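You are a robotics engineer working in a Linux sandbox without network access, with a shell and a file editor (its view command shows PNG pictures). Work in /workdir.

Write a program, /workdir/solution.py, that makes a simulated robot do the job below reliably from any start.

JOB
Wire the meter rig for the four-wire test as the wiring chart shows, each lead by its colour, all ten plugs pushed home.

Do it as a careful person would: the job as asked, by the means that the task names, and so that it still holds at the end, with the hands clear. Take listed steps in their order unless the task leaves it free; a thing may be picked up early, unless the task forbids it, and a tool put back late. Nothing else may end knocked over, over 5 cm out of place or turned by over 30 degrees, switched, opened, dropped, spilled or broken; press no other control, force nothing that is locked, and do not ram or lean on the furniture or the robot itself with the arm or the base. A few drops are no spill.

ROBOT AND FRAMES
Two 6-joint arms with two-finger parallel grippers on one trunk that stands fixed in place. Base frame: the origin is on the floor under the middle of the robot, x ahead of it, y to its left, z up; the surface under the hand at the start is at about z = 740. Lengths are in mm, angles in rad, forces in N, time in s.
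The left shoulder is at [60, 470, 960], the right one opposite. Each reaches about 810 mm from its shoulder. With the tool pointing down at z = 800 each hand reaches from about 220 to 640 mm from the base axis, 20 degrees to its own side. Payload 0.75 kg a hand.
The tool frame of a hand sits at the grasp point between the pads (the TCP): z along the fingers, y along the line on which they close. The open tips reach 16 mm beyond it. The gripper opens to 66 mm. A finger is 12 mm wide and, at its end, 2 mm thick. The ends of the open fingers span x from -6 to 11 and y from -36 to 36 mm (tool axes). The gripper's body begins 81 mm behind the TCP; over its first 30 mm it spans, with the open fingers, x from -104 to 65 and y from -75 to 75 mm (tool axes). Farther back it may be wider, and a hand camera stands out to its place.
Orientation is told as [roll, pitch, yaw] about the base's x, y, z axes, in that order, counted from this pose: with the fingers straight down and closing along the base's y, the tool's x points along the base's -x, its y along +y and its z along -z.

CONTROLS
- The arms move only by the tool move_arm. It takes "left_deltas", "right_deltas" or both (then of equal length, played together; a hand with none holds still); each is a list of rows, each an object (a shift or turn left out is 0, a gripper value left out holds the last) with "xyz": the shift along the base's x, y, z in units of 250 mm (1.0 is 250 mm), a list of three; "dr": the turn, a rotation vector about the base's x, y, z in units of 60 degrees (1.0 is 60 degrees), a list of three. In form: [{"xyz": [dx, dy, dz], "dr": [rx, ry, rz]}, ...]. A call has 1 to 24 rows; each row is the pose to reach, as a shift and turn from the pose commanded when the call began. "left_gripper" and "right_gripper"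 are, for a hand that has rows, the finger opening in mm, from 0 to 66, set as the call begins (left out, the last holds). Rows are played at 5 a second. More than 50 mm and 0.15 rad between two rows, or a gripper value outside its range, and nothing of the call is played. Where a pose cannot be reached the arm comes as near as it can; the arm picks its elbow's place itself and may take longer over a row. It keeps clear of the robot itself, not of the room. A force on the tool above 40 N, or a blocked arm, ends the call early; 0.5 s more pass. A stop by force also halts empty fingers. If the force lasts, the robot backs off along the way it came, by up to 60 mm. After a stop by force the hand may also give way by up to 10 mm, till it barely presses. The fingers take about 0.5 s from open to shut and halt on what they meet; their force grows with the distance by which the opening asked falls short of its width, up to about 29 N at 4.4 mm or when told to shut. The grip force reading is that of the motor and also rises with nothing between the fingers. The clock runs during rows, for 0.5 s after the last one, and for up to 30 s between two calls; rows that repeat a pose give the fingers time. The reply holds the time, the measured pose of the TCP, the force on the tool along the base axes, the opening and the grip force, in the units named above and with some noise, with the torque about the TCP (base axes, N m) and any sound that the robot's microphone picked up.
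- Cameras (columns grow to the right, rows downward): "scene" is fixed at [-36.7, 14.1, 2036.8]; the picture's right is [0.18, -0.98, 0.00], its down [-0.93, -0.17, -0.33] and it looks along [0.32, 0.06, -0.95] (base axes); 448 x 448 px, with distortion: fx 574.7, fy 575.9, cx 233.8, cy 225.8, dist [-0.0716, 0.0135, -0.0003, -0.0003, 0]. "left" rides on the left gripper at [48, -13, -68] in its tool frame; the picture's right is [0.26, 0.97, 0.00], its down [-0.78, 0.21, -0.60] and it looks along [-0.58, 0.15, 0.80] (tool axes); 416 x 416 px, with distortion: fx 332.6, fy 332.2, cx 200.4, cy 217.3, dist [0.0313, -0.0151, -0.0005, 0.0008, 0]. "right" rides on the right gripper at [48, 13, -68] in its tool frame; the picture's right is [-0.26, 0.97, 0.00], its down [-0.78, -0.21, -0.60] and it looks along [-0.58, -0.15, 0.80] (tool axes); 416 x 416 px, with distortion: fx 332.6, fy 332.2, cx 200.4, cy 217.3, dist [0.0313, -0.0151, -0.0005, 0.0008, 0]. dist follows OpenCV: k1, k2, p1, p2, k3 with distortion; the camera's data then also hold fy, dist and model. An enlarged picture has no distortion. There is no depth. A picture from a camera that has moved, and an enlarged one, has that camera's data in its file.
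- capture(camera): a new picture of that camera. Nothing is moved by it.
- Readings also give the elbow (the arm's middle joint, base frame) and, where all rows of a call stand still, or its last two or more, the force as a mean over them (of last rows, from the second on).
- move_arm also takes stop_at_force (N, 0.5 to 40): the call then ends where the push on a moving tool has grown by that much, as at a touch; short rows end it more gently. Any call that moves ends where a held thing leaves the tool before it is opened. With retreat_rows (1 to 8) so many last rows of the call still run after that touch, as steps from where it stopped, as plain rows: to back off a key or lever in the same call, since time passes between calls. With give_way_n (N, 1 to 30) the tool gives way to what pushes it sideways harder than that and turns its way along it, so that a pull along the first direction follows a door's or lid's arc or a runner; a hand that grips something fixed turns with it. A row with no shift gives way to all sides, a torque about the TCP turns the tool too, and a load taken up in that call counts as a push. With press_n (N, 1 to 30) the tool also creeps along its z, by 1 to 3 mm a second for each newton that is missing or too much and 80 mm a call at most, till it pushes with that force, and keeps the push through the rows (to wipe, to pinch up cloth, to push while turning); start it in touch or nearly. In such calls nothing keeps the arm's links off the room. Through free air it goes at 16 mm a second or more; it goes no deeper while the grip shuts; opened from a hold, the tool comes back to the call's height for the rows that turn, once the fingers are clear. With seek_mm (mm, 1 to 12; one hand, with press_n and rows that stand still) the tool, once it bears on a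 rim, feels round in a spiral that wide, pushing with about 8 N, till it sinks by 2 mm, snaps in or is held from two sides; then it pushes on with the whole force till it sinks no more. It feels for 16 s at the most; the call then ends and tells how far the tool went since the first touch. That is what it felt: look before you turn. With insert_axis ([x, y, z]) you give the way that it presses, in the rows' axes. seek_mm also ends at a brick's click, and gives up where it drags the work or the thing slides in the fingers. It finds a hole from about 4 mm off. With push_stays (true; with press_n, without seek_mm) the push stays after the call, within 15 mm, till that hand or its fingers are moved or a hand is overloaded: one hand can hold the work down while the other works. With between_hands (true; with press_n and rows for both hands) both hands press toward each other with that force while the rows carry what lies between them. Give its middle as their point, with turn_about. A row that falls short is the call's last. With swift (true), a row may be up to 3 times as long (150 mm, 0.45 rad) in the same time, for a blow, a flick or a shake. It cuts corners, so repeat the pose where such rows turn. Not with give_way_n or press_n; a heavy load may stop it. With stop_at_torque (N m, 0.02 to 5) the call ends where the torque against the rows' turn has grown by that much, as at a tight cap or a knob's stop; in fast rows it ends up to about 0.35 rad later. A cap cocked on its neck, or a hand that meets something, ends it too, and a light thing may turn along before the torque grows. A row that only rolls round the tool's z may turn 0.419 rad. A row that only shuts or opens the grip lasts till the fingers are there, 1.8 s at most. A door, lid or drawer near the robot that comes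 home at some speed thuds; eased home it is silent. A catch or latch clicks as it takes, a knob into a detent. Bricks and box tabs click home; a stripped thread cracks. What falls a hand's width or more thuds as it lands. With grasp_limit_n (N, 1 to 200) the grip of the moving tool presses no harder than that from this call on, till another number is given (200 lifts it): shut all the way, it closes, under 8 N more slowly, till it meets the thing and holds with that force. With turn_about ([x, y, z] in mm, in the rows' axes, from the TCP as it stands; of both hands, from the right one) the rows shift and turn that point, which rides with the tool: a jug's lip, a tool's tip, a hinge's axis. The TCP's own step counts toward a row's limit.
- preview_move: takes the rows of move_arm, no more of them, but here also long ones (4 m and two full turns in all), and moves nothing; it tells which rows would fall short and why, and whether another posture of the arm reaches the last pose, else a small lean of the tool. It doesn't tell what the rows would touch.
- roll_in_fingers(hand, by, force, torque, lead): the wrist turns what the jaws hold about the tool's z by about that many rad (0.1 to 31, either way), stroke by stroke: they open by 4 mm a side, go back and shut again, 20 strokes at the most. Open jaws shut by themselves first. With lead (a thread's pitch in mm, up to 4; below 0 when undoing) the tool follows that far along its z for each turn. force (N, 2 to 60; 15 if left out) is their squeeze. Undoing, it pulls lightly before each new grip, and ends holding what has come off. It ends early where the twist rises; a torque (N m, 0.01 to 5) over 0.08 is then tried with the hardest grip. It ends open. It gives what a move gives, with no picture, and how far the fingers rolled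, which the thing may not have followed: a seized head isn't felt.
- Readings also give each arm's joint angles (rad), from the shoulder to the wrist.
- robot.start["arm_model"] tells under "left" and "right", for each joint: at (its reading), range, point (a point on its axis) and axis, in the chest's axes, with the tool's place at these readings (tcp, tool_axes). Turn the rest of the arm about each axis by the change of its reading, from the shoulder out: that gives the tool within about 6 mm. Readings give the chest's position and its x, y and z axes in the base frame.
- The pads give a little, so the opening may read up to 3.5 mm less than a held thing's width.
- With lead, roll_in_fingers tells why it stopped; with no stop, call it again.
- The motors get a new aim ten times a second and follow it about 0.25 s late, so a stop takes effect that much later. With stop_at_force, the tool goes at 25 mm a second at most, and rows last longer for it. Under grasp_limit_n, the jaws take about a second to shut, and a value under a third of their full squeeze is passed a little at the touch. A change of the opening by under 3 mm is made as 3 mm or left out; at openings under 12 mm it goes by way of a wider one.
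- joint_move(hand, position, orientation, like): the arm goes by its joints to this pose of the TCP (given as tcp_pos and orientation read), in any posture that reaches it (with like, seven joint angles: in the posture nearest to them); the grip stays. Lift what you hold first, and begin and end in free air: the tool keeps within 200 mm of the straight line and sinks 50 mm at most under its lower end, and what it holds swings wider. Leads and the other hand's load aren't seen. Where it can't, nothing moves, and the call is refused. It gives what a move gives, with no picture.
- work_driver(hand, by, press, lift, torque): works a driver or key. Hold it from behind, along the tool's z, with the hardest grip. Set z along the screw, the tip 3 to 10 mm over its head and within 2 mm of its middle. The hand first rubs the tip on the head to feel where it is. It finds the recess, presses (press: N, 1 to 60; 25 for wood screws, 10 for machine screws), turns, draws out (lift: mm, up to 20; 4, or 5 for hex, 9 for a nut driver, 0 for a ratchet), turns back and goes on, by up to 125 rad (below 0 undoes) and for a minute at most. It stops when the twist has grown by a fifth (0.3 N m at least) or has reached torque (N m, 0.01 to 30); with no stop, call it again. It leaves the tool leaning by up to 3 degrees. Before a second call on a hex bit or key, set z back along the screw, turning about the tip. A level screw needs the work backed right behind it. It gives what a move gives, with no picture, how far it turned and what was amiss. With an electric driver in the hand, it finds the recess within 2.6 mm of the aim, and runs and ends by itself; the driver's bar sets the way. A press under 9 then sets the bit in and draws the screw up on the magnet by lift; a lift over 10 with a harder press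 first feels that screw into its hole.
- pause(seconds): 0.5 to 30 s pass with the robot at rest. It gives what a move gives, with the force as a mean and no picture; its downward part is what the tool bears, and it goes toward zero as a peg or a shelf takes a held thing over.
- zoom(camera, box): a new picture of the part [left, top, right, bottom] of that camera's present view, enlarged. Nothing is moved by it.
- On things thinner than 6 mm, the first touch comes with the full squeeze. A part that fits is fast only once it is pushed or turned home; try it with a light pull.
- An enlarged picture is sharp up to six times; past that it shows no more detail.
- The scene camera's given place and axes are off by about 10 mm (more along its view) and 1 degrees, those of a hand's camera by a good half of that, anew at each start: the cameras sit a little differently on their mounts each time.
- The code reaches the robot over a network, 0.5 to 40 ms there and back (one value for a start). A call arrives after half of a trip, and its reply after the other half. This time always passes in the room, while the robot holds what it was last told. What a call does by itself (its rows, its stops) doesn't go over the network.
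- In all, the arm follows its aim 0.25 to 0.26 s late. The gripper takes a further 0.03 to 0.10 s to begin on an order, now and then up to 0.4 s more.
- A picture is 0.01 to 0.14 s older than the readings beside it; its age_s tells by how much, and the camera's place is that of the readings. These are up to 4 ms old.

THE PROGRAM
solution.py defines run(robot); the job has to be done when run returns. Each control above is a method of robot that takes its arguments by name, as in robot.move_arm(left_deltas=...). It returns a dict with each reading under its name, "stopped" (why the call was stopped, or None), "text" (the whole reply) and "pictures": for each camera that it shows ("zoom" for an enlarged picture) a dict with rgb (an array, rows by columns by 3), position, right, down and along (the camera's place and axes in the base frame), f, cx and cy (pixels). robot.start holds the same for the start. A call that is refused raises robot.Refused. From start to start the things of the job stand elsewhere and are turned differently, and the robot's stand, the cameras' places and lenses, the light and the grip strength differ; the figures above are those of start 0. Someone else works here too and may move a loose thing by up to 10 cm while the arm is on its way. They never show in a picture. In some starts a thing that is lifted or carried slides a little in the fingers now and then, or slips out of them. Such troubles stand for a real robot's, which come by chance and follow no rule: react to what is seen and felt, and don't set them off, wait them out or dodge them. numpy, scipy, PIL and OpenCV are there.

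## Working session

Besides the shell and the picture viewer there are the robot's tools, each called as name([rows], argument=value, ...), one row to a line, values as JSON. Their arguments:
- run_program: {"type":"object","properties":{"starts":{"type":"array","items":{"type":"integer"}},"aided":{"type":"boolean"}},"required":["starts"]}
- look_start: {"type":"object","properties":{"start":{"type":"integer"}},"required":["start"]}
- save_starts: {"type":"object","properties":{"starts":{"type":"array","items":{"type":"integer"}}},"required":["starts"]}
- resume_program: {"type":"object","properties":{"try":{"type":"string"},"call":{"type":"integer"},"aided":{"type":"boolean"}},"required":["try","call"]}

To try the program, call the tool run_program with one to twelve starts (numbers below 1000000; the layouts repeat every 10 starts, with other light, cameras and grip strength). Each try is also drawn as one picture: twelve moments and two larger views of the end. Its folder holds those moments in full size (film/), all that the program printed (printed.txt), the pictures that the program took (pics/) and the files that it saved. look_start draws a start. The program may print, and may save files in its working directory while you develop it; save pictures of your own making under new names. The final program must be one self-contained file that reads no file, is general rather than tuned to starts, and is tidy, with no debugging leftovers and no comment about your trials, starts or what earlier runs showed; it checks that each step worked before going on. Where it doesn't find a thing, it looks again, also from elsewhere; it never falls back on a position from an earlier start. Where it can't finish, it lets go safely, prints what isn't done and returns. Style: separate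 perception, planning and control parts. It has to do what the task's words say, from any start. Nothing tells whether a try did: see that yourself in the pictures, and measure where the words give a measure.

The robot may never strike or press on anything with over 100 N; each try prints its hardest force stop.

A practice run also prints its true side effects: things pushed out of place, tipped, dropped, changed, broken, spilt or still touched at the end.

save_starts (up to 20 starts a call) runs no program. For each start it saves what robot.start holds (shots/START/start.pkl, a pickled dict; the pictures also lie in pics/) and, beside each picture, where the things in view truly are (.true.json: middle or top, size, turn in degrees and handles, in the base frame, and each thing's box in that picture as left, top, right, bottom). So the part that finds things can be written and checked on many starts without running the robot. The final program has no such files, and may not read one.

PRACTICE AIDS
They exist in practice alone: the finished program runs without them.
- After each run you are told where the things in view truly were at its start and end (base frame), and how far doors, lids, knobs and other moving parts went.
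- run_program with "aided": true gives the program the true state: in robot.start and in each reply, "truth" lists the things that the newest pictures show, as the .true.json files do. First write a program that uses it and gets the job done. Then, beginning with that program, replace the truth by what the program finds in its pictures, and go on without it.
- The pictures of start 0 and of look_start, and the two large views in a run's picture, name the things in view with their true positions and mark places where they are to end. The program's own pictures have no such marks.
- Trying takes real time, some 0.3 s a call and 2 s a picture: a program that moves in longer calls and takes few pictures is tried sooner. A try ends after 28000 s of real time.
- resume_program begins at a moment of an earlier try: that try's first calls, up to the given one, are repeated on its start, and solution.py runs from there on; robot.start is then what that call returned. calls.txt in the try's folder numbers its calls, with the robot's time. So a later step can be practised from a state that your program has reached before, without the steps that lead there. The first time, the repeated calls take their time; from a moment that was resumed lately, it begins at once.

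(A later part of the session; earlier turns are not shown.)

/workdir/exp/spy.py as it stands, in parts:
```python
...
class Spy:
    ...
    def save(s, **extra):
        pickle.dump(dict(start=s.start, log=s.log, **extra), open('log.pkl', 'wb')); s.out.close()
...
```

run_program(starts=[1000,2001,3002,4003,5004,6005,7006,8007,9008,10009], aided=false)

```text
start 1000: the program ran to its end; ended at 1143 s after 1196 calls; force stops 1, the hardest at 40 N; side effects: none; picture: runs/046_start1000/film.png
truly, at the start (base frame, mm): black patch lead middle [307.0, 217.0, 744.0]; black plug middle [428.0, 198.0, 746.0], turned -111.0 degrees; black plug middle [407.0, 139.0, 746.0], turned -116.0 degrees; red patch lead middle [290.0, -97.0, 743.0]; red plug middle [404.0, -46.0, 746.0], turned -79.0 degrees; red plug middle [415.0, -108.0, 746.0], turned -84.0 degrees; yellow patch lead middle [353.0, -165.0, 742.0]; yellow plug middle [477.0, -171.0, 746.0], turned -108.0 degrees; yellow plug middle [459.0, -233.0, 746.0], turned -108.0 degrees; green patch lead middle [310.0, 281.0, 742.0]; green plug middle [416.0, 347.0, 746.0], turned -72.0 degrees; green plug middle [435.0, 286.0, 746.0], turned -77.0 degrees; blue patch lead middle [309.0, 12.0, 742.0]; blue plug middle [409.0, 88.0, 746.0], turned -67.0 degrees; blue plug middle [433.0, 29.0, 746.0], turned -67.0 degrees; wiring chart middle [750.0, -16.0, 873.0], turned -96.0 degrees
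truly, at the end (base frame, mm): black patch lead middle [425.0, 103.0, 763.0]; black plug middle [502.0, 265.0, 774.0], turned -90.0 degrees; black plug middle [502.0, -59.0, 774.0], turned -90.0 degrees; red patch lead middle [383.0, 188.0, 754.0]; red plug middle [502.0, 225.0, 774.0], turned -90.0 degrees; red plug middle [502.0, 163.0, 774.0], turned -90.0 degrees; yellow patch lead middle [382.0, 93.0, 757.0]; yellow plug middle [502.0, 123.0, 774.0], turned -90.0 degrees; yellow plug middle [502.0, 61.0, 774.0], turned -91.0 degrees; green patch lead middle [385.0, -45.0, 758.0]; green plug middle [502.0, 21.0, 774.0], turned -91.0 degrees; green plug middle [502.0, -121.0, 774.0], turned -90.0 degrees; blue patch lead middle [386.0, -87.0, 755.0]; blue plug middle [502.0, -19.0, 774.0], turned -90.0 degrees; blue plug middle [502.0, -161.0, 774.0], turned -90.0 degrees
All ten plugs are home.

start 2001: the program ran to its end; ended at 1712 s after 1540 calls; force stops 0; side effects: none; picture: runs/046_start2001/film.png
truly, at the start (base frame, mm): black patch lead middle [334.0, 277.0, 742.0]; black plug middle [459.0, 277.0, 746.0], turned -105.0 degrees; black plug middle [443.0, 215.0, 746.0], turned -105.0 degrees; red patch lead middle [301.0, 11.0, 744.0]; red plug middle [430.0, -5.0, 746.0], turned -110.0 degrees; red plug middle [399.0, -60.0, 746.0], turned -112.0 degrees; yellow patch lead middle [334.0, -150.0, 742.0]; yellow plug middle [459.0, -162.0, 746.0], turned -110.0 degrees; yellow plug middle [436.0, -222.0, 746.0], turned -110.0 degrees; green patch lead middle [359.0, 362.0, 742.0]; green plug middle [479.0, 400.0, 746.0], turned -87.0 degrees; green plug middle [482.0, 336.0, 746.0], turned -87.0 degrees; blue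 patch lead middle [295.0, 38.0, 744.0]; blue plug middle [381.0, 128.0, 746.0], turned -57.0 degrees; blue plug middle [415.0, 76.0, 746.0], turned -61.0 degrees
truly, at the end (base frame, mm): black patch lead middle [435.0, 154.0, 768.0]; black plug middle [502.0, -9.0, 774.0], turned -90.0 degrees; black plug middle [502.0, 315.0, 774.0], turned -89.0 degrees; red patch lead middle [398.0, 229.0, 759.0]; red plug middle [502.0, 275.0, 774.0], turned -90.0 degrees; red plug middle [502.0, 213.0, 774.0], turned -90.0 degrees; yellow patch lead middle [382.0, 138.0, 759.0]; yellow plug middle [502.0, 173.0, 774.0], turned -90.0 degrees; yellow plug middle [502.0, 112.0, 774.0], turned -91.0 degrees; green patch lead middle [387.0, 10.0, 755.0]; green plug middle [502.0, 71.0, 774.0], turned -90.0 degrees; green plug middle [502.0, -71.0, 774.0], turned -90.0 degrees; blue patch lead middle [386.0, -37.0, 757.0]; blue plug middle [502.0, -111.0, 774.0], turned 90.0 degrees; blue plug middle [502.0, 31.0, 774.0], turned 90.0 degrees
Letting go, for the fingers do not get down to the black plug.
Letting go, for something holds the left hand back.
All ten plugs are home.

start 3002: the program ran to its end; ended at 1377 s after 1308 calls; force stops 0; side effects: none; picture: runs/046_start3002/film.png
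truly, at the start (base frame, mm): black patch lead middle [312.0, 97.0, 743.0]; black plug middle [408.0, 177.0, 746.0], turned -62.0 degrees; black plug middle [436.0, 120.0, 746.0], turned -71.0 degrees; red patch lead middle [280.0, -132.0, 742.0]; red plug middle [377.0, -53.0, 746.0], turned -66.0 degrees; red plug middle [404.0, -112.0, 746.0], turned -66.0 degrees; yellow patch lead middle [362.0, -91.0, 747.0]; yellow plug middle [486.0, -104.0, 746.0], turned -113.0 degrees; yellow plug middle [461.0, -163.0, 746.0], turned -113.0 degrees; green patch lead middle [337.0, 279.0, 742.0]; green plug middle [451.0, 331.0, 746.0], turned -80.0 degrees; green plug middle [462.0, 268.0, 746.0], turned -80.0 degrees; blue patch lead middle [296.0, 20.0, 743.0]; blue plug middle [414.0, 56.0, 746.0], turned -87.0 degrees; blue plug middle [420.0, -7.0, 746.0], turned -89.0 degrees
truly, at the end (base frame, mm): black patch lead middle [432.0, 95.0, 770.0]; black plug middle [502.0, 265.0, 774.0], turned -89.0 degrees; black plug middle [502.0, -59.0, 774.0], turned -89.0 degrees; red patch lead middle [383.0, 183.0, 756.0]; red plug middle [502.0, 225.0, 774.0], turned -90.0 degrees; red plug middle [502.0, 163.0, 774.0], turned -90.0 degrees; yellow patch lead middle [384.0, 87.0, 757.0]; yellow plug middle [502.0, 123.0, 774.0], turned -90.0 degrees; yellow plug middle [502.0, 61.0, 774.0], turned -90.0 degrees; green patch lead middle [386.0, -49.0, 757.0]; green plug middle [502.0, 21.0, 774.0], turned -90.0 degrees; green plug middle [502.0, -121.0, 774.0], turned -90.0 degrees; blue patch lead middle [434.0, -39.0, 763.0]; blue plug middle [502.0, -161.0, 774.0], turned -91.0 degrees; blue plug middle [502.0, -19.0, 774.0], turned -89.0 degrees
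All ten plugs are home.

start 4003: the program ran to its end; ended at 1901 s after 1531 calls; force stops 0; side effects: none; picture: runs/046_start4003/film.png
truly, at the start (base frame, mm): black patch lead middle [357.0, 236.0, 742.0]; black plug middle [477.0, 199.0, 746.0], turned -122.0 degrees; black plug middle [443.0, 145.0, 746.0], turned -122.0 degrees; red patch lead middle [311.0, -39.0, 743.0]; red plug middle [435.0, -48.0, 746.0], turned -106.0 degrees; red plug middle [417.0, -110.0, 746.0], turned -109.0 degrees; yellow patch lead middle [287.0, -130.0, 742.0]; yellow plug middle [409.0, -158.0, 746.0], turned -118.0 degrees; yellow plug middle [379.0, -215.0, 746.0], turned -118.0 degrees; green patch lead middle [432.0, 350.0, 742.0]; green plug middle [552.0, 388.0, 746.0], turned -87.0 degrees; green plug middle [555.0, 325.0, 746.0], turned -87.0 degrees; blue patch lead middle [311.0, 8.0, 744.0]; blue plug middle [412.0, 65.0, 746.0], turned -81.0 degrees; blue plug middle [445.0, 9.0, 746.0], turned -79.0 degrees
truly, at the end (base frame, mm): black patch lead middle [427.0, 103.0, 761.0]; black plug middle [502.0, 265.0, 774.0], turned -90.0 degrees; black plug middle [502.0, -59.0, 774.0], turned -90.0 degrees; red patch lead middle [404.0, 186.0, 766.0]; red plug middle [502.0, 163.0, 774.0], turned -90.0 degrees; yellow patch lead middle [382.0, 92.0, 757.0]; yellow plug middle [502.0, 123.0, 774.0], turned -90.0 degrees; yellow plug middle [502.0, 61.0, 774.0], turned -91.0 degrees; green patch lead middle [388.0, -38.0, 757.0]; green plug middle [502.0, 21.0, 774.0], turned -91.0 degrees; green plug middle [502.0, -121.0, 774.0], turned -90.0 degrees; blue patch lead middle [386.0, -88.0, 755.0]; blue plug middle [502.0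, -19.0, 774.0], turned -90.0 degrees; blue plug middle [502.0, -161.0, 774.0], turned -90.0 degrees
All ten plugs are home.

start 5004: the program ran to its end; ended at 1081 s after 1106 calls; force stops 0; side effects: none; picture: runs/046_start5004/film.png
truly, at the start (base frame, mm): black patch lead middle [286.0, 156.0, 742.0]; black plug middle [400.0, 178.0, 746.0], turned -94.0 degrees; black plug middle [412.0, 136.0, 746.0], turned -94.0 degrees; red patch lead middle [287.0, -59.0, 742.0]; red plug middle [403.0, -12.0, 746.0], turned -83.0 degrees; red plug middle [411.0, -76.0, 746.0], turned -83.0 degrees; yellow patch lead middle [382.0, -253.0, 742.0]; yellow plug middle [488.0, -185.0, 746.0], turned -72.0 degrees; yellow plug middle [508.0, -246.0, 746.0], turned -72.0 degrees; green patch lead middle [351.0, 254.0, 742.0]; green plug middle [467.0, 300.0, 746.0], turned -81.0 degrees; green plug middle [476.0, 237.0, 746.0], turned -88.0 degrees; blue patch lead middle [361.0, 30.0, 742.0]; blue plug middle [481.0, 67.0, 746.0], turned -88.0 degrees; blue plug middle [483.0, 3.0, 746.0], turned -88.0 degrees
truly, at the end (base frame, mm): black patch lead middle [446.0, 100.0, 767.0]; black plug middle [502.0, 265.0, 774.0], turned -90.0 degrees; black plug middle [502.0, -59.0, 774.0], turned -90.0 degrees; red patch lead middle [457.0, 112.0, 769.0]; red plug middle [502.0, 225.0, 774.0], turned -89.0 degrees; red plug middle [502.0, 163.0, 774.0], turned -89.0 degrees; yellow patch lead middle [382.0, 93.0, 758.0]; yellow plug middle [502.0, 123.0, 774.0], turned -90.0 degrees; yellow plug middle [502.0, 61.0, 774.0], turned -91.0 degrees; green patch lead middle [386.0, -45.0, 757.0]; green plug middle [502.0, 22.0, 774.0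], turned -92.0 degrees; green plug middle [502.0, -121.0, 774.0], turned -90.0 degrees; blue patch lead middle [386.0, -85.0, 755.0]; blue plug middle [502.0, -19.0, 774.0], turned -90.0 degrees; blue plug middle [502.0, -161.0, 774.0], turned -90.0 degrees; steel bridge middle [355.0, -485.0, 745.0], turned -86.0 degrees
All ten plugs are home.

start 6005: the program ran to its end; ended at 1650 s after 1446 calls; force stops 0; side effects: none; picture: runs/046_start6005/film.png
truly, at the start (base frame, mm): black patch lead middle [302.0, 220.0, 742.0]; black plug middle [425.0, 197.0, 746.0], turned -116.0 degrees; black plug middle [397.0, 139.0, 746.0], turned -116.0 degrees; red patch lead middle [291.0, -22.0, 744.0]; red plug middle [412.0, -47.0, 746.0], turned -115.0 degrees; red plug middle [386.0, -106.0, 746.0], turned -117.0 degrees; yellow patch lead middle [415.0, -205.0, 742.0]; yellow plug middle [540.0, -218.0, 746.0], turned -111.0 degrees; yellow plug middle [517.0, -278.0, 746.0], turned -111.0 degrees; green patch lead middle [269.0, 313.0, 742.0]; green plug middle [394.0, 324.0, 746.0], turned -100.0 degrees; green plug middle [383.0, 261.0, 746.0], turned -100.0 degrees; blue patch lead middle [335.0, 49.0, 744.0]; blue plug middle [463.0, 65.0, 746.0], turned -97.0 degrees; blue plug middle [449.0, 4.0, 746.0], turned -100.0 degrees; wiring chart middle [739.0, 43.0, 873.0], turned -90.0 degrees
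truly, at the end (base frame, mm): black patch lead middle [458.0, 96.0, 762.0]; black plug middle [502.0, 265.0, 774.0], turned -89.0 degrees; black plug middle [502.0, -59.0, 774.0], turned -90.0 degrees; red patch lead middle [441.0, 115.0, 761.0]; red plug middle [502.0, 225.0, 774.0], turned -90.0 degrees; red plug middle [502.0, 163.0, 774.0], turned -90.0 degrees; yellow patch lead middle [382.0, 92.0, 758.0]; yellow plug middle [502.0, 123.0, 774.0], turned -90.0 degrees; yellow plug middle [502.0, 61.0, 774.0], turned -90.0 degrees; green patch lead middle [389.0, -35.0, 755.0]; green plug middle [502.0, 21.0, 774.0], turned -92.0 degrees; green plug middle [502.0, -121.0, 774.0], turned -90.0 degrees; blue patch lead middle [434.0, -35.0, 770.0]; blue plug middle [502.0, -161.0, 774.0], turned 90.0 degrees; blue plug middle [502.0, -19.0, 774.0], turned -90.0 degrees
Letting go, for something holds the left hand back.
All ten plugs are home.

start 7006: the program ran to its end; ended at 1158 s after 1167 calls; force stops 0; side effects: none; picture: runs/046_start7006/film.png
truly, at the start (base frame, mm): black patch lead middle [296.0, 127.0, 742.0]; black plug middle [398.0, 200.0, 746.0], turned -69.0 degrees; black plug middle [420.0, 140.0, 746.0], turned -69.0 degrees; red patch lead middle [257.0, -132.0, 742.0]; red plug middle [354.0, -53.0, 746.0], turned -65.0 degrees; red plug middle [380.0, -111.0, 746.0], turned -65.0 degrees; yellow patch lead middle [322.0, -291.0, 742.0]; yellow plug middle [401.0, -194.0, 746.0], turned -54.0 degrees; yellow plug middle [438.0, -246.0, 746.0], turned -54.0 degrees; green patch lead middle [259.0, 315.0, 742.0]; green plug middle [384.0, 330.0, 746.0], turned -98.0 degrees; green plug middle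 [375.0, 266.0, 746.0], turned -98.0 degrees; blue patch lead middle [270.0, 77.0, 744.0]; blue plug middle [394.0, 99.0, 746.0], turned -94.0 degrees; blue plug middle [388.0, 35.0, 746.0], turned -95.0 degrees
truly, at the end (base frame, mm): black patch lead middle [377.0, 100.0, 767.0]; black plug middle [452.0, -59.0, 774.0], turned 88.0 degrees; black plug middle [452.0, 265.0, 774.0], turned 91.0 degrees; red patch lead middle [333.0, 190.0, 756.0]; red plug middle [452.0, 225.0, 774.0], turned -90.0 degrees; red plug middle [452.0, 163.0, 774.0], turned -90.0 degrees; yellow patch lead middle [345.0, 64.0, 752.0]; yellow plug middle [452.0, 123.0, 774.0], turned -90.0 degrees; yellow plug middle [452.0, 61.0, 774.0], turned -91.0 degrees; green patch lead middle [335.0, -44.0, 759.0]; green plug middle [452.0, 21.0, 774.0], turned -90.0 degrees; green plug middle [452.0, -121.0, 774.0], turned -90.0 degrees; blue patch lead middle [335.0, -85.0, 757.0]; blue plug middle [452.0, -19.0, 774.0], turned -90.0 degrees; blue plug middle [452.0, -161.0, 774.0], turned -90.0 degrees; steel bridge middle [305.0, -485.0, 745.0], turned -86.0 degrees
All ten plugs are home.

start 8007: the program ran to its end; ended at 1651 s after 1493 calls; force stops 1, the hardest at 40 N; side effects: none; picture: runs/046_start8007/film.png
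truly, at the start (base frame, mm): black patch lead middle [323.0, 110.0, 743.0]; black plug middle [418.0, 192.0, 746.0], turned -61.0 degrees; black plug middle [446.0, 135.0, 746.0], turned -66.0 degrees; red patch lead middle [354.0, -73.0, 742.0]; red plug middle [479.0, -58.0, 746.0], turned -98.0 degrees; red plug middle [470.0, -122.0, 746.0], turned -98.0 degrees; yellow patch lead middle [399.0, -298.0, 742.0]; yellow plug middle [492.0, -214.0, 746.0], turned -63.0 degrees; yellow plug middle [521.0, -271.0, 746.0], turned -63.0 degrees; green patch lead middle [302.0, 313.0, 742.0]; green plug middle [427.0, 321.0, 746.0], turned -101.0 degrees; green plug middle [416.0, 259.0, 746.0], turned -101.0 degrees; blue patch lead middle [307.0, 33.0, 743.0]; blue plug middle [423.0, 52.0, 746.0], turned -100.0 degrees; blue plug middle [432.0, -14.0, 746.0], turned -96.0 degrees
truly, at the end (base frame, mm): black patch lead middle [441.0, 94.0, 770.0]; black plug middle [502.0, 265.0, 774.0], turned -89.0 degrees; black plug middle [502.0, -59.0, 774.0], turned -89.0 degrees; red patch lead middle [384.0, 191.0, 754.0]; red plug middle [502.0, 225.0, 774.0], turned -90.0 degrees; red plug middle [502.0, 163.0, 774.0], turned -90.0 degrees; yellow patch lead middle [383.0, 90.0, 756.0]; yellow plug middle [502.0, 123.0, 774.0], turned -90.0 degrees; yellow plug middle [502.0, 61.0, 774.0], turned -90.0 degrees; green patch lead middle [387.0, -39.0, 758.0]; green plug middle [502.0, 21.0, 774.0], turned -90.0 degrees; green plug middle [502.0, -121.0, 774.0], turned -90.0 degrees; blue patch lead middle [422.0, -35.0, 758.0]; blue plug middle [502.0, -19.0, 774.0], turned -90.0 degrees; blue plug middle [502.0, -161.0, 774.0], turned -90.0 degrees; steel bridge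 middle [355.0, -485.0, 745.0], turned -86.0 degrees
Letting go, for the black plug lies under a lead that is plugged in.
Letting go, for the fingers do not get down to the black plug.
Letting go, for the right hand cannot take the black plug.
Letting go, for the black plug did not go into its socket.
All ten plugs are home.

start 9008: the program ran to its end; ended at 1068 s after 1088 calls; force stops 0; side effects: none; picture: runs/046_start9008/film.png
truly, at the start (base frame, mm): black patch lead middle [347.0, 202.0, 742.0]; black plug middle [462.0, 251.0, 746.0], turned -82.0 degrees; black plug middle [472.0, 188.0, 746.0], turned -82.0 degrees; red patch lead middle [316.0, -114.0, 742.0]; red plug middle [431.0, -62.0, 746.0], turned -80.0 degrees; red plug middle [441.0, -126.0, 746.0], turned -80.0 degrees; yellow patch lead middle [379.0, -222.0, 742.0]; yellow plug middle [504.0, -215.0, 746.0], turned -102.0 degrees; yellow plug middle [491.0, -277.0, 746.0], turned -102.0 degrees; green patch lead middle [371.0, 287.0, 742.0]; green plug middle [472.0, 361.0, 746.0], turned -69.0 degrees; green plug middle [495.0, 301.0, 746.0], turned -69.0 degrees; blue patch lead middle [284.0, 96.0, 742.0]; blue plug middle [410.0, 92.0, 746.0], turned -107.0 degrees; blue plug middle [391.0, 30.0, 746.0], turned -107.0 degrees
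truly, at the end (base frame, mm): black patch lead middle [428.0, 103.0, 758.0]; black plug middle [502.0, 265.0, 774.0], turned -90.0 degrees; black plug middle [502.0, -59.0, 774.0], turned -90.0 degrees; red patch lead middle [383.0, 193.0, 757.0]; red plug middle [502.0, 225.0, 774.0], turned -90.0 degrees; red plug middle [502.0, 163.0, 774.0], turned -90.0 degrees; yellow patch lead middle [383.0, 88.0, 758.0]; yellow plug middle [502.0, 123.0, 774.0], turned -90.0 degrees; yellow plug middle [502.0, 61.0, 774.0], turned -91.0 degrees; green patch lead middle [385.0, -47.0, 757.0]; green plug middle [502.0, 21.0, 774.0], turned -91.0 degrees; green plug middle [502.0, -121.0, 774.0], turned -90.0 degrees; blue patch lead middle [386.0, -84.0, 755.0]; blue plug middle [502.0, -19.0, 774.0], turned -90.0 degrees; blue plug middle [502.0, -161.0, 774.0], turned -90.0 degrees; steel bridge middle [355.0, -485.0, 745.0], turned -86.0 degrees
All ten plugs are home.

start 10009: the program ran to its end; ended at 1151 s after 1168 calls; force stops 0; side effects: none; picture: runs/046_start10009/film.png
truly, at the start (base frame, mm): black patch lead middle [316.0, 238.0, 743.0]; black plug middle [435.0, 198.0, 746.0], turned -122.0 degrees; black plug middle [398.0, 146.0, 746.0], turned -126.0 degrees; red patch lead middle [360.0, -71.0, 742.0]; red plug middle [485.0, -55.0, 746.0], turned -97.0 degrees; red plug middle [476.0, -118.0, 746.0], turned -97.0 degrees; yellow patch lead middle [282.0, -249.0, 742.0]; yellow plug middle [357.0, -149.0, 746.0], turned -52.0 degrees; yellow plug middle [397.0, -200.0, 746.0], turned -52.0 degrees; green patch lead middle [369.0, 305.0, 743.0]; green plug middle [498.0, 309.0, 746.0], turned -99.0 degrees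; green plug middle [477.0, 252.0, 746.0], turned -104.0 degrees; blue patch lead middle [308.0, 37.0, 742.0]; blue plug middle [433.0, 54.0, 746.0], turned -97.0 degrees; blue plug middle [424.0, -10.0, 746.0], turned -97.0 degrees; steel bridge middle [355.0, -485.0, 745.0], turned -86.0 degrees
truly, at the end (base frame, mm): black patch lead middle [426.0, 103.0, 763.0]; black plug middle [502.0, 265.0, 774.0], turned -90.0 degrees; black plug middle [502.0, -59.0, 774.0], turned -90.0 degrees; red patch lead middle [384.0, 188.0, 754.0]; red plug middle [502.0, 225.0, 774.0], turned -90.0 degrees; red plug middle [502.0, 163.0, 774.0], turned -90.0 degrees; yellow patch lead middle [382.0, 95.0, 757.0]; yellow plug middle [502.0, 123.0, 774.0], turned -90.0 degrees; yellow plug middle [502.0, 61.0, 774.0], turned -91.0 degrees; green patch lead middle [386.0, -45.0, 758.0]; green plug middle [502.0, 21.0, 774.0], turned -91.0 degrees; green plug middle [502.0, -121.0, 774.0], turned -90.0 degrees; blue patch lead middle [386.0, -88.0, 756.0]; blue plug middle [502.0, -19.0, 774.0], turned -90.0 degrees; blue plug middle [502.0, -161.0, 774.0], turned -90.0 degrees; steel bridge middle [355.0, -485.0, 745.0], turned -86.0 degrees
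All ten plugs are home.
```

View /workdir/runs/046_start4003/film.png

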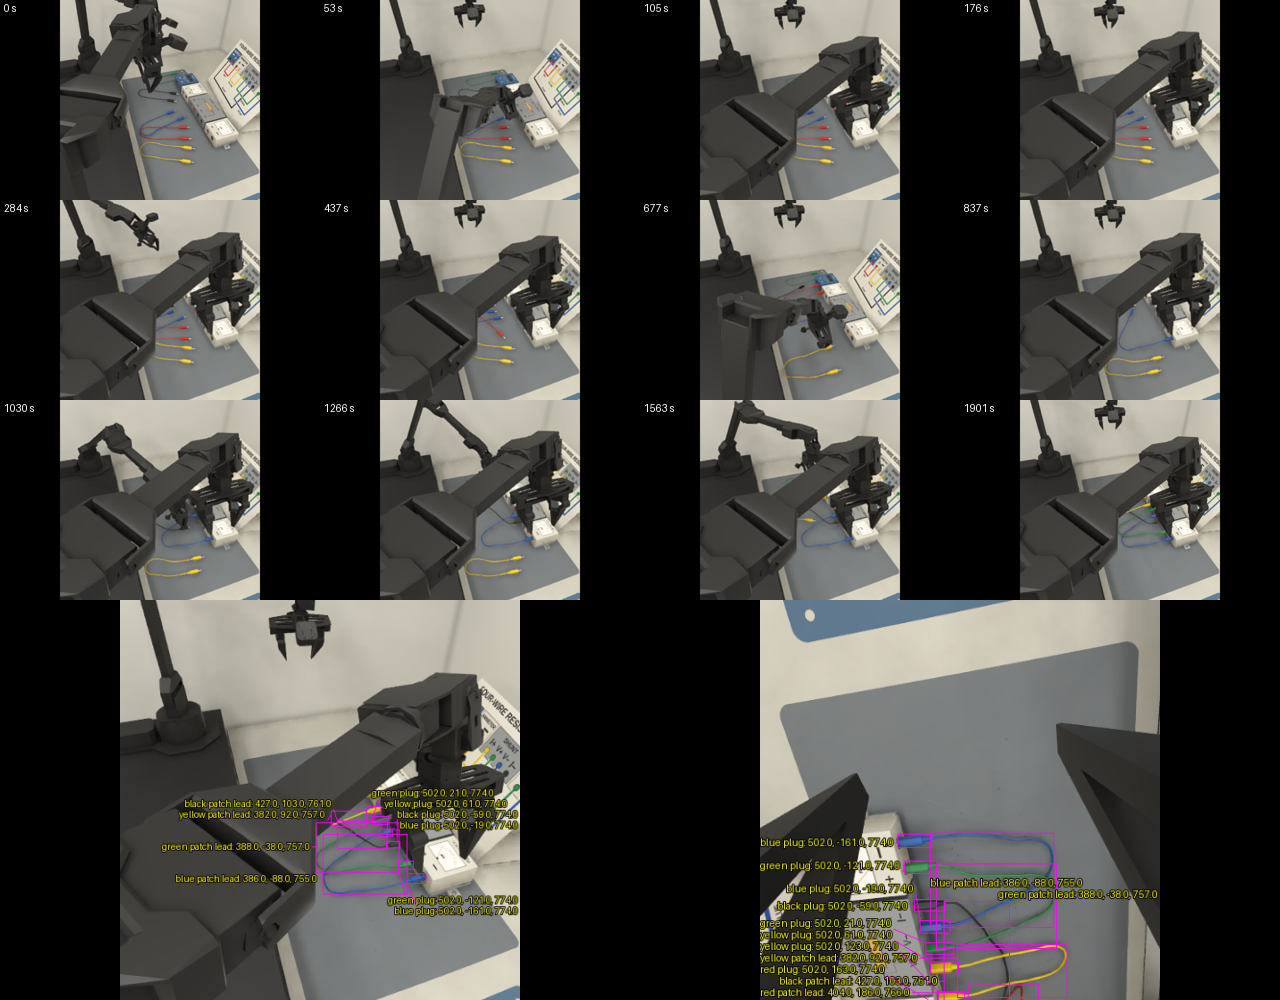

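```bash
cd /workdir; ls runs/046_start4003; ls runs/046_start4003/film; ls runs/046_start4003/pics | grep png | tail -16; tail -5 runs/046_start4003/printed.txt; for d in runs/046_*; do echo $d $(grep -c . $d/calls.txt) $(grep -i -c "thud\|pop\|crack" $d/calls.txt); done; tail -3 runs/046_start4003/calls.txt
```

```text
calls.txt
film
film.png
pics
printed.txt
solution.py
00_0s.png
01_53s.png
02_105s.png
03_176s.png
04_284s.png
05_437s.png
06_677s.png
07_837s.png
08_1030s.png
09_1266s.png
10_1563s.png
11_1901s.png
916_zoom.png
920_zoom.png
922_zoom.png
931_zoom.png
940_zoom.png
979_zoom.png
980_zoom.png
981_zoom.png
982_zoom.png
983_zoom.png
984_zoom.png
985_zoom.png
986_zoom.png
989_zoom.png
994_zoom.png
998_zoom.png
All ten plugs are home.
runs/046_start1000 1196 0
runs/046_start10009 1168 0
runs/046_start2001 1540 0
runs/046_start3002 1308 0
runs/046_start4003 1531 0
runs/046_start5004 1106 0
runs/046_start6005 1446 0
runs/046_start7006 1167 0
runs/046_start8007 1493 0
runs/046_start9008 1088 0
1529 1899.1 s move_arm
1530 1900.0 s move_arm
1531 1901.1 s move_arm
```

```bash
cd /workdir && cmp solution.py final_v1.py && echo same && ls runs/ | tail -15 && ls runs/046_start4003/pics | grep -E '\.png$' | sort -n | tail -30 && tail -40 runs/046_start4003/calls.txt | cut -c1-200 && cat runs/046_start4003/printed.txt
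```

```text
same
045_start56
045_start57
045_start58
045_start59
045_start72
046_start1000
046_start10009
046_start2001
046_start3002
046_start4003
046_start5004
046_start6005
046_start7006
046_start8007
046_start9008
1444_zoom.png
1445_zoom.png
1446_zoom.png
1447_zoom.png
1449_zoom.png
1451_zoom.png
1459_zoom.png
1467_zoom.png
1501_zoom.png
1502_zoom.png
1503_zoom.png
1504_zoom.png
1505_zoom.png
1506_zoom.png
1507_zoom.png
1508_zoom.png
1511_zoom.png
1513_zoom.png
1524_zoom.png
1537_zoom.png
1572_zoom.png
1574_zoom.png
1576_zoom.png
1578_zoom.png
1580_zoom.png
1582_zoom.png
1586_zoom.png
1588_zoom.png
1590_zoom.png
1592_zoom.png
1492 1852.8 s move_arm
1493 1853.5 s move_arm
1494 1854.2 s move_arm
1495 1854.9 s move_arm
1496 1855.6 s move_arm
1497 1856.4 s move_arm
1498 1857.3 s move_arm
1499 1858.4 s move_arm
1500 1859.3 s move_arm
1501 1860.6 s move_arm
1502 1865.2 s move_arm
1503 1866.5 s move_arm
1504 1870.6 s move_arm
1505 1870.6 s zoom
1506 1872.0 s move_arm
1507 1872.0 s zoom
1508 1873.6 s move_arm
1509 1873.6 s zoom
1510 1875.0 s move_arm
1511 1875.0 s zoom
1512 1876.6 s move_arm
1513 1876.6 s zoom
1514 1878.0 s move_arm
1515 1878.0 s zoom
1516 1882.2 s move_arm
1517 1883.3 s move_arm
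1518 1887.5 s move_arm
1519 1887.5 s zoom
1520 1888.8 s move_arm
1521 1888.8 s zoom
1522 1890.4 s move_arm
1523 1890.4 s zoom
1524 1891.8 s move_arm
1525 1891.8 s zoom
1526 1896.0 s move_arm
1527 1897.1 s move_arm
1528 1898.0 s move_arm
1529 1899.1 s move_arm
1530 1900.0 s move_arm
1531 1901.1 s move_arm
All ten plugs are home.
```

```bash
cd /workdir && python3 -c "
from PIL import Image, ImageDraw
ns=[1572,1574,1576,1578,1580,1582,1586,1588,1590,1592]
W=380
im=Image.new('RGB',(W*4,W*3),'white')
for i,n in enumerate(ns):
    p=Image.open(f'runs/046_start4003/pics/{n}_zoom.png').convert('RGB').rotate(180).resize((W,W))
    d=ImageDraw.Draw(p); d.text((5,5),str(n),fill='yellow')
    im.paste(p,((i%4)*W,(i//4)*W))
im.save('/tmp/insp4003.png')
"; ls runs/046_start4003 runs/046_start4003/film
```

```text
runs/046_start4003:
calls.txt
film
film.png
pics
printed.txt
solution.py

runs/046_start4003/film:
00_0s.png
01_53s.png
02_105s.png
03_176s.png
04_284s.png
05_437s.png
06_677s.png
07_837s.png
08_1030s.png
09_1266s.png
10_1563s.png
11_1901s.png
```

View /tmp/insp4003.png

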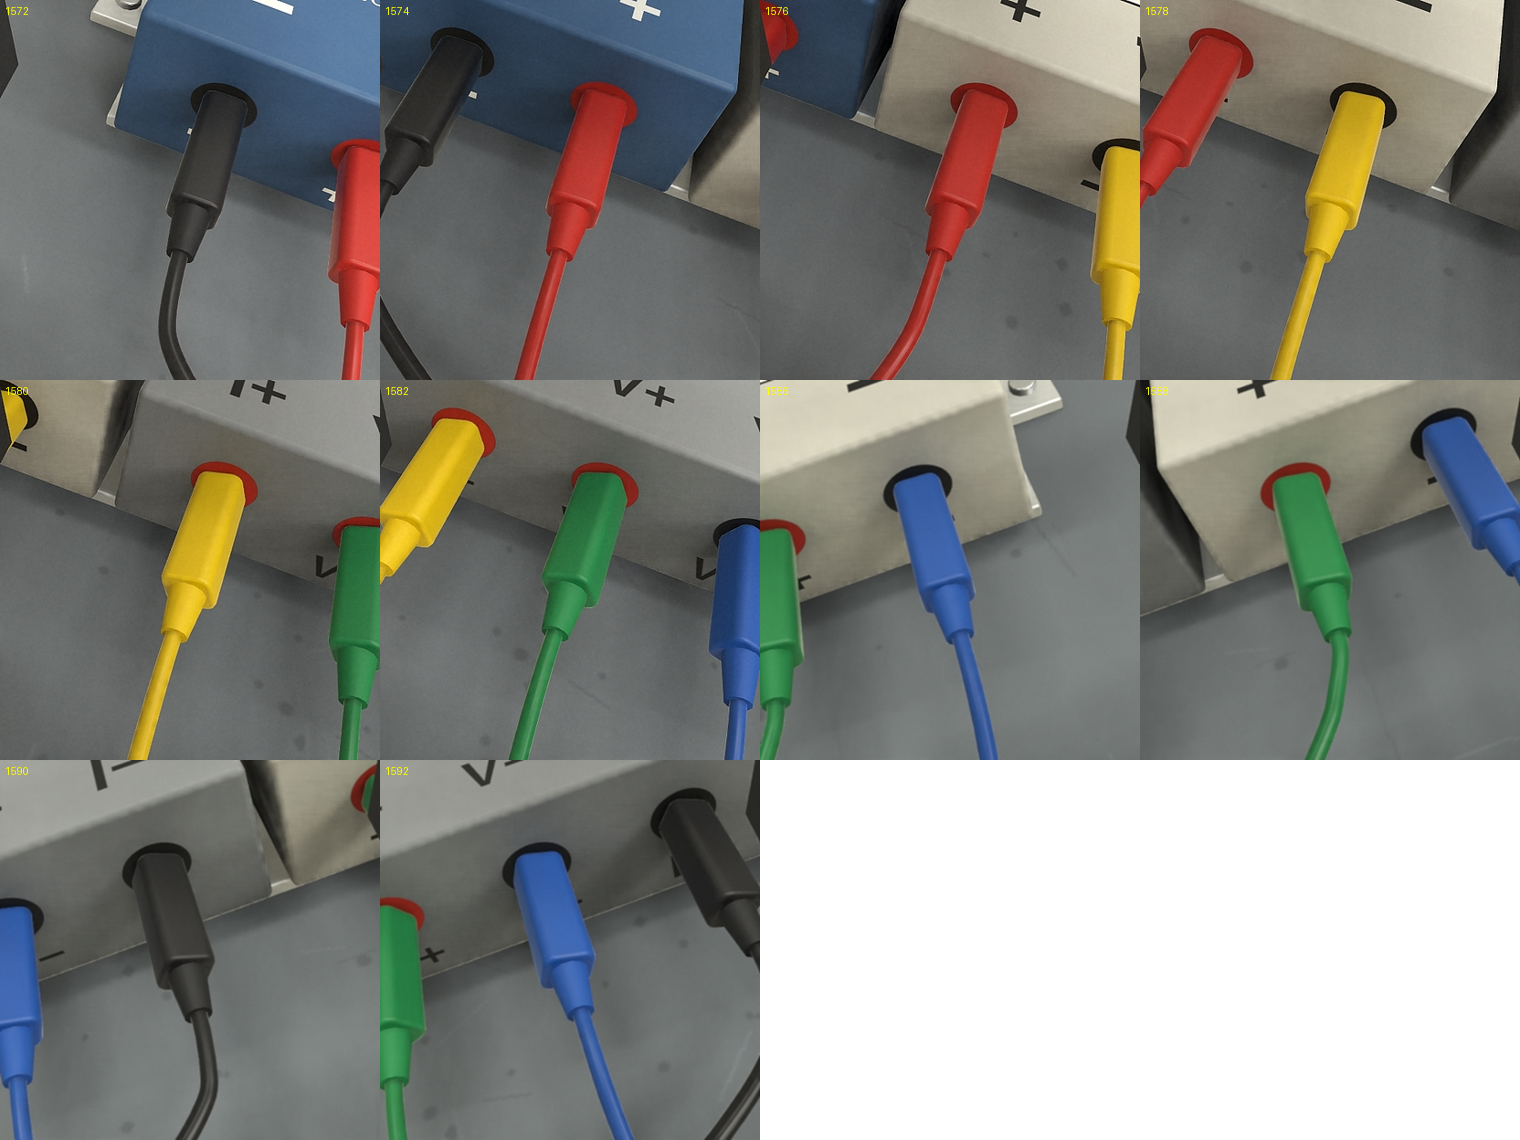

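```bash
cd /workdir && python3 -m py_compile solution.py && echo compiles && for d in runs/046_start*; do cmp -s solution.py $d/solution.py && s=same || s=DIFF; echo "== $d $s"; cat $d/printed.txt; done; echo ---; grep -nE "open\(|pickle|imwrite|\.save\(|np\.load|truth|import os|trial|earlier run|debug|DEBUG" solution.py; grep -nE "^(import|from) " solution.py; wc -l solution.py
```

```text
compiles
== runs/046_start1000 same
All ten plugs are home.
== runs/046_start10009 same
All ten plugs are home.
== runs/046_start2001 same
Letting go, for the fingers do not get down to the black plug.
Letting go, for something holds the left hand back.
All ten plugs are home.
== runs/046_start3002 same
All ten plugs are home.
== runs/046_start4003 same
All ten plugs are home.
== runs/046_start5004 same
All ten plugs are home.
== runs/046_start6005 same
Letting go, for something holds the left hand back.
All ten plugs are home.
== runs/046_start7006 same
All ten plugs are home.
== runs/046_start8007 same
Letting go, for the black plug lies under a lead that is plugged in.
Letting go, for the fingers do not get down to the black plug.
Letting go, for the right hand cannot take the black plug.
Letting go, for the black plug did not go into its socket.
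All ten plugs are home.
== runs/046_start9008 same
All ten plugs are home.
---
8:from collections import Counter, namedtuple
9:from contextlib import suppress
10:from itertools import permutations, product
12:import cv2
13:import numpy as np
14:from scipy.ndimage import map_coordinates, median_filter
15:from scipy.spatial import ConvexHull
16:from scipy.spatial.transform import Rotation
2289 solution.py
```

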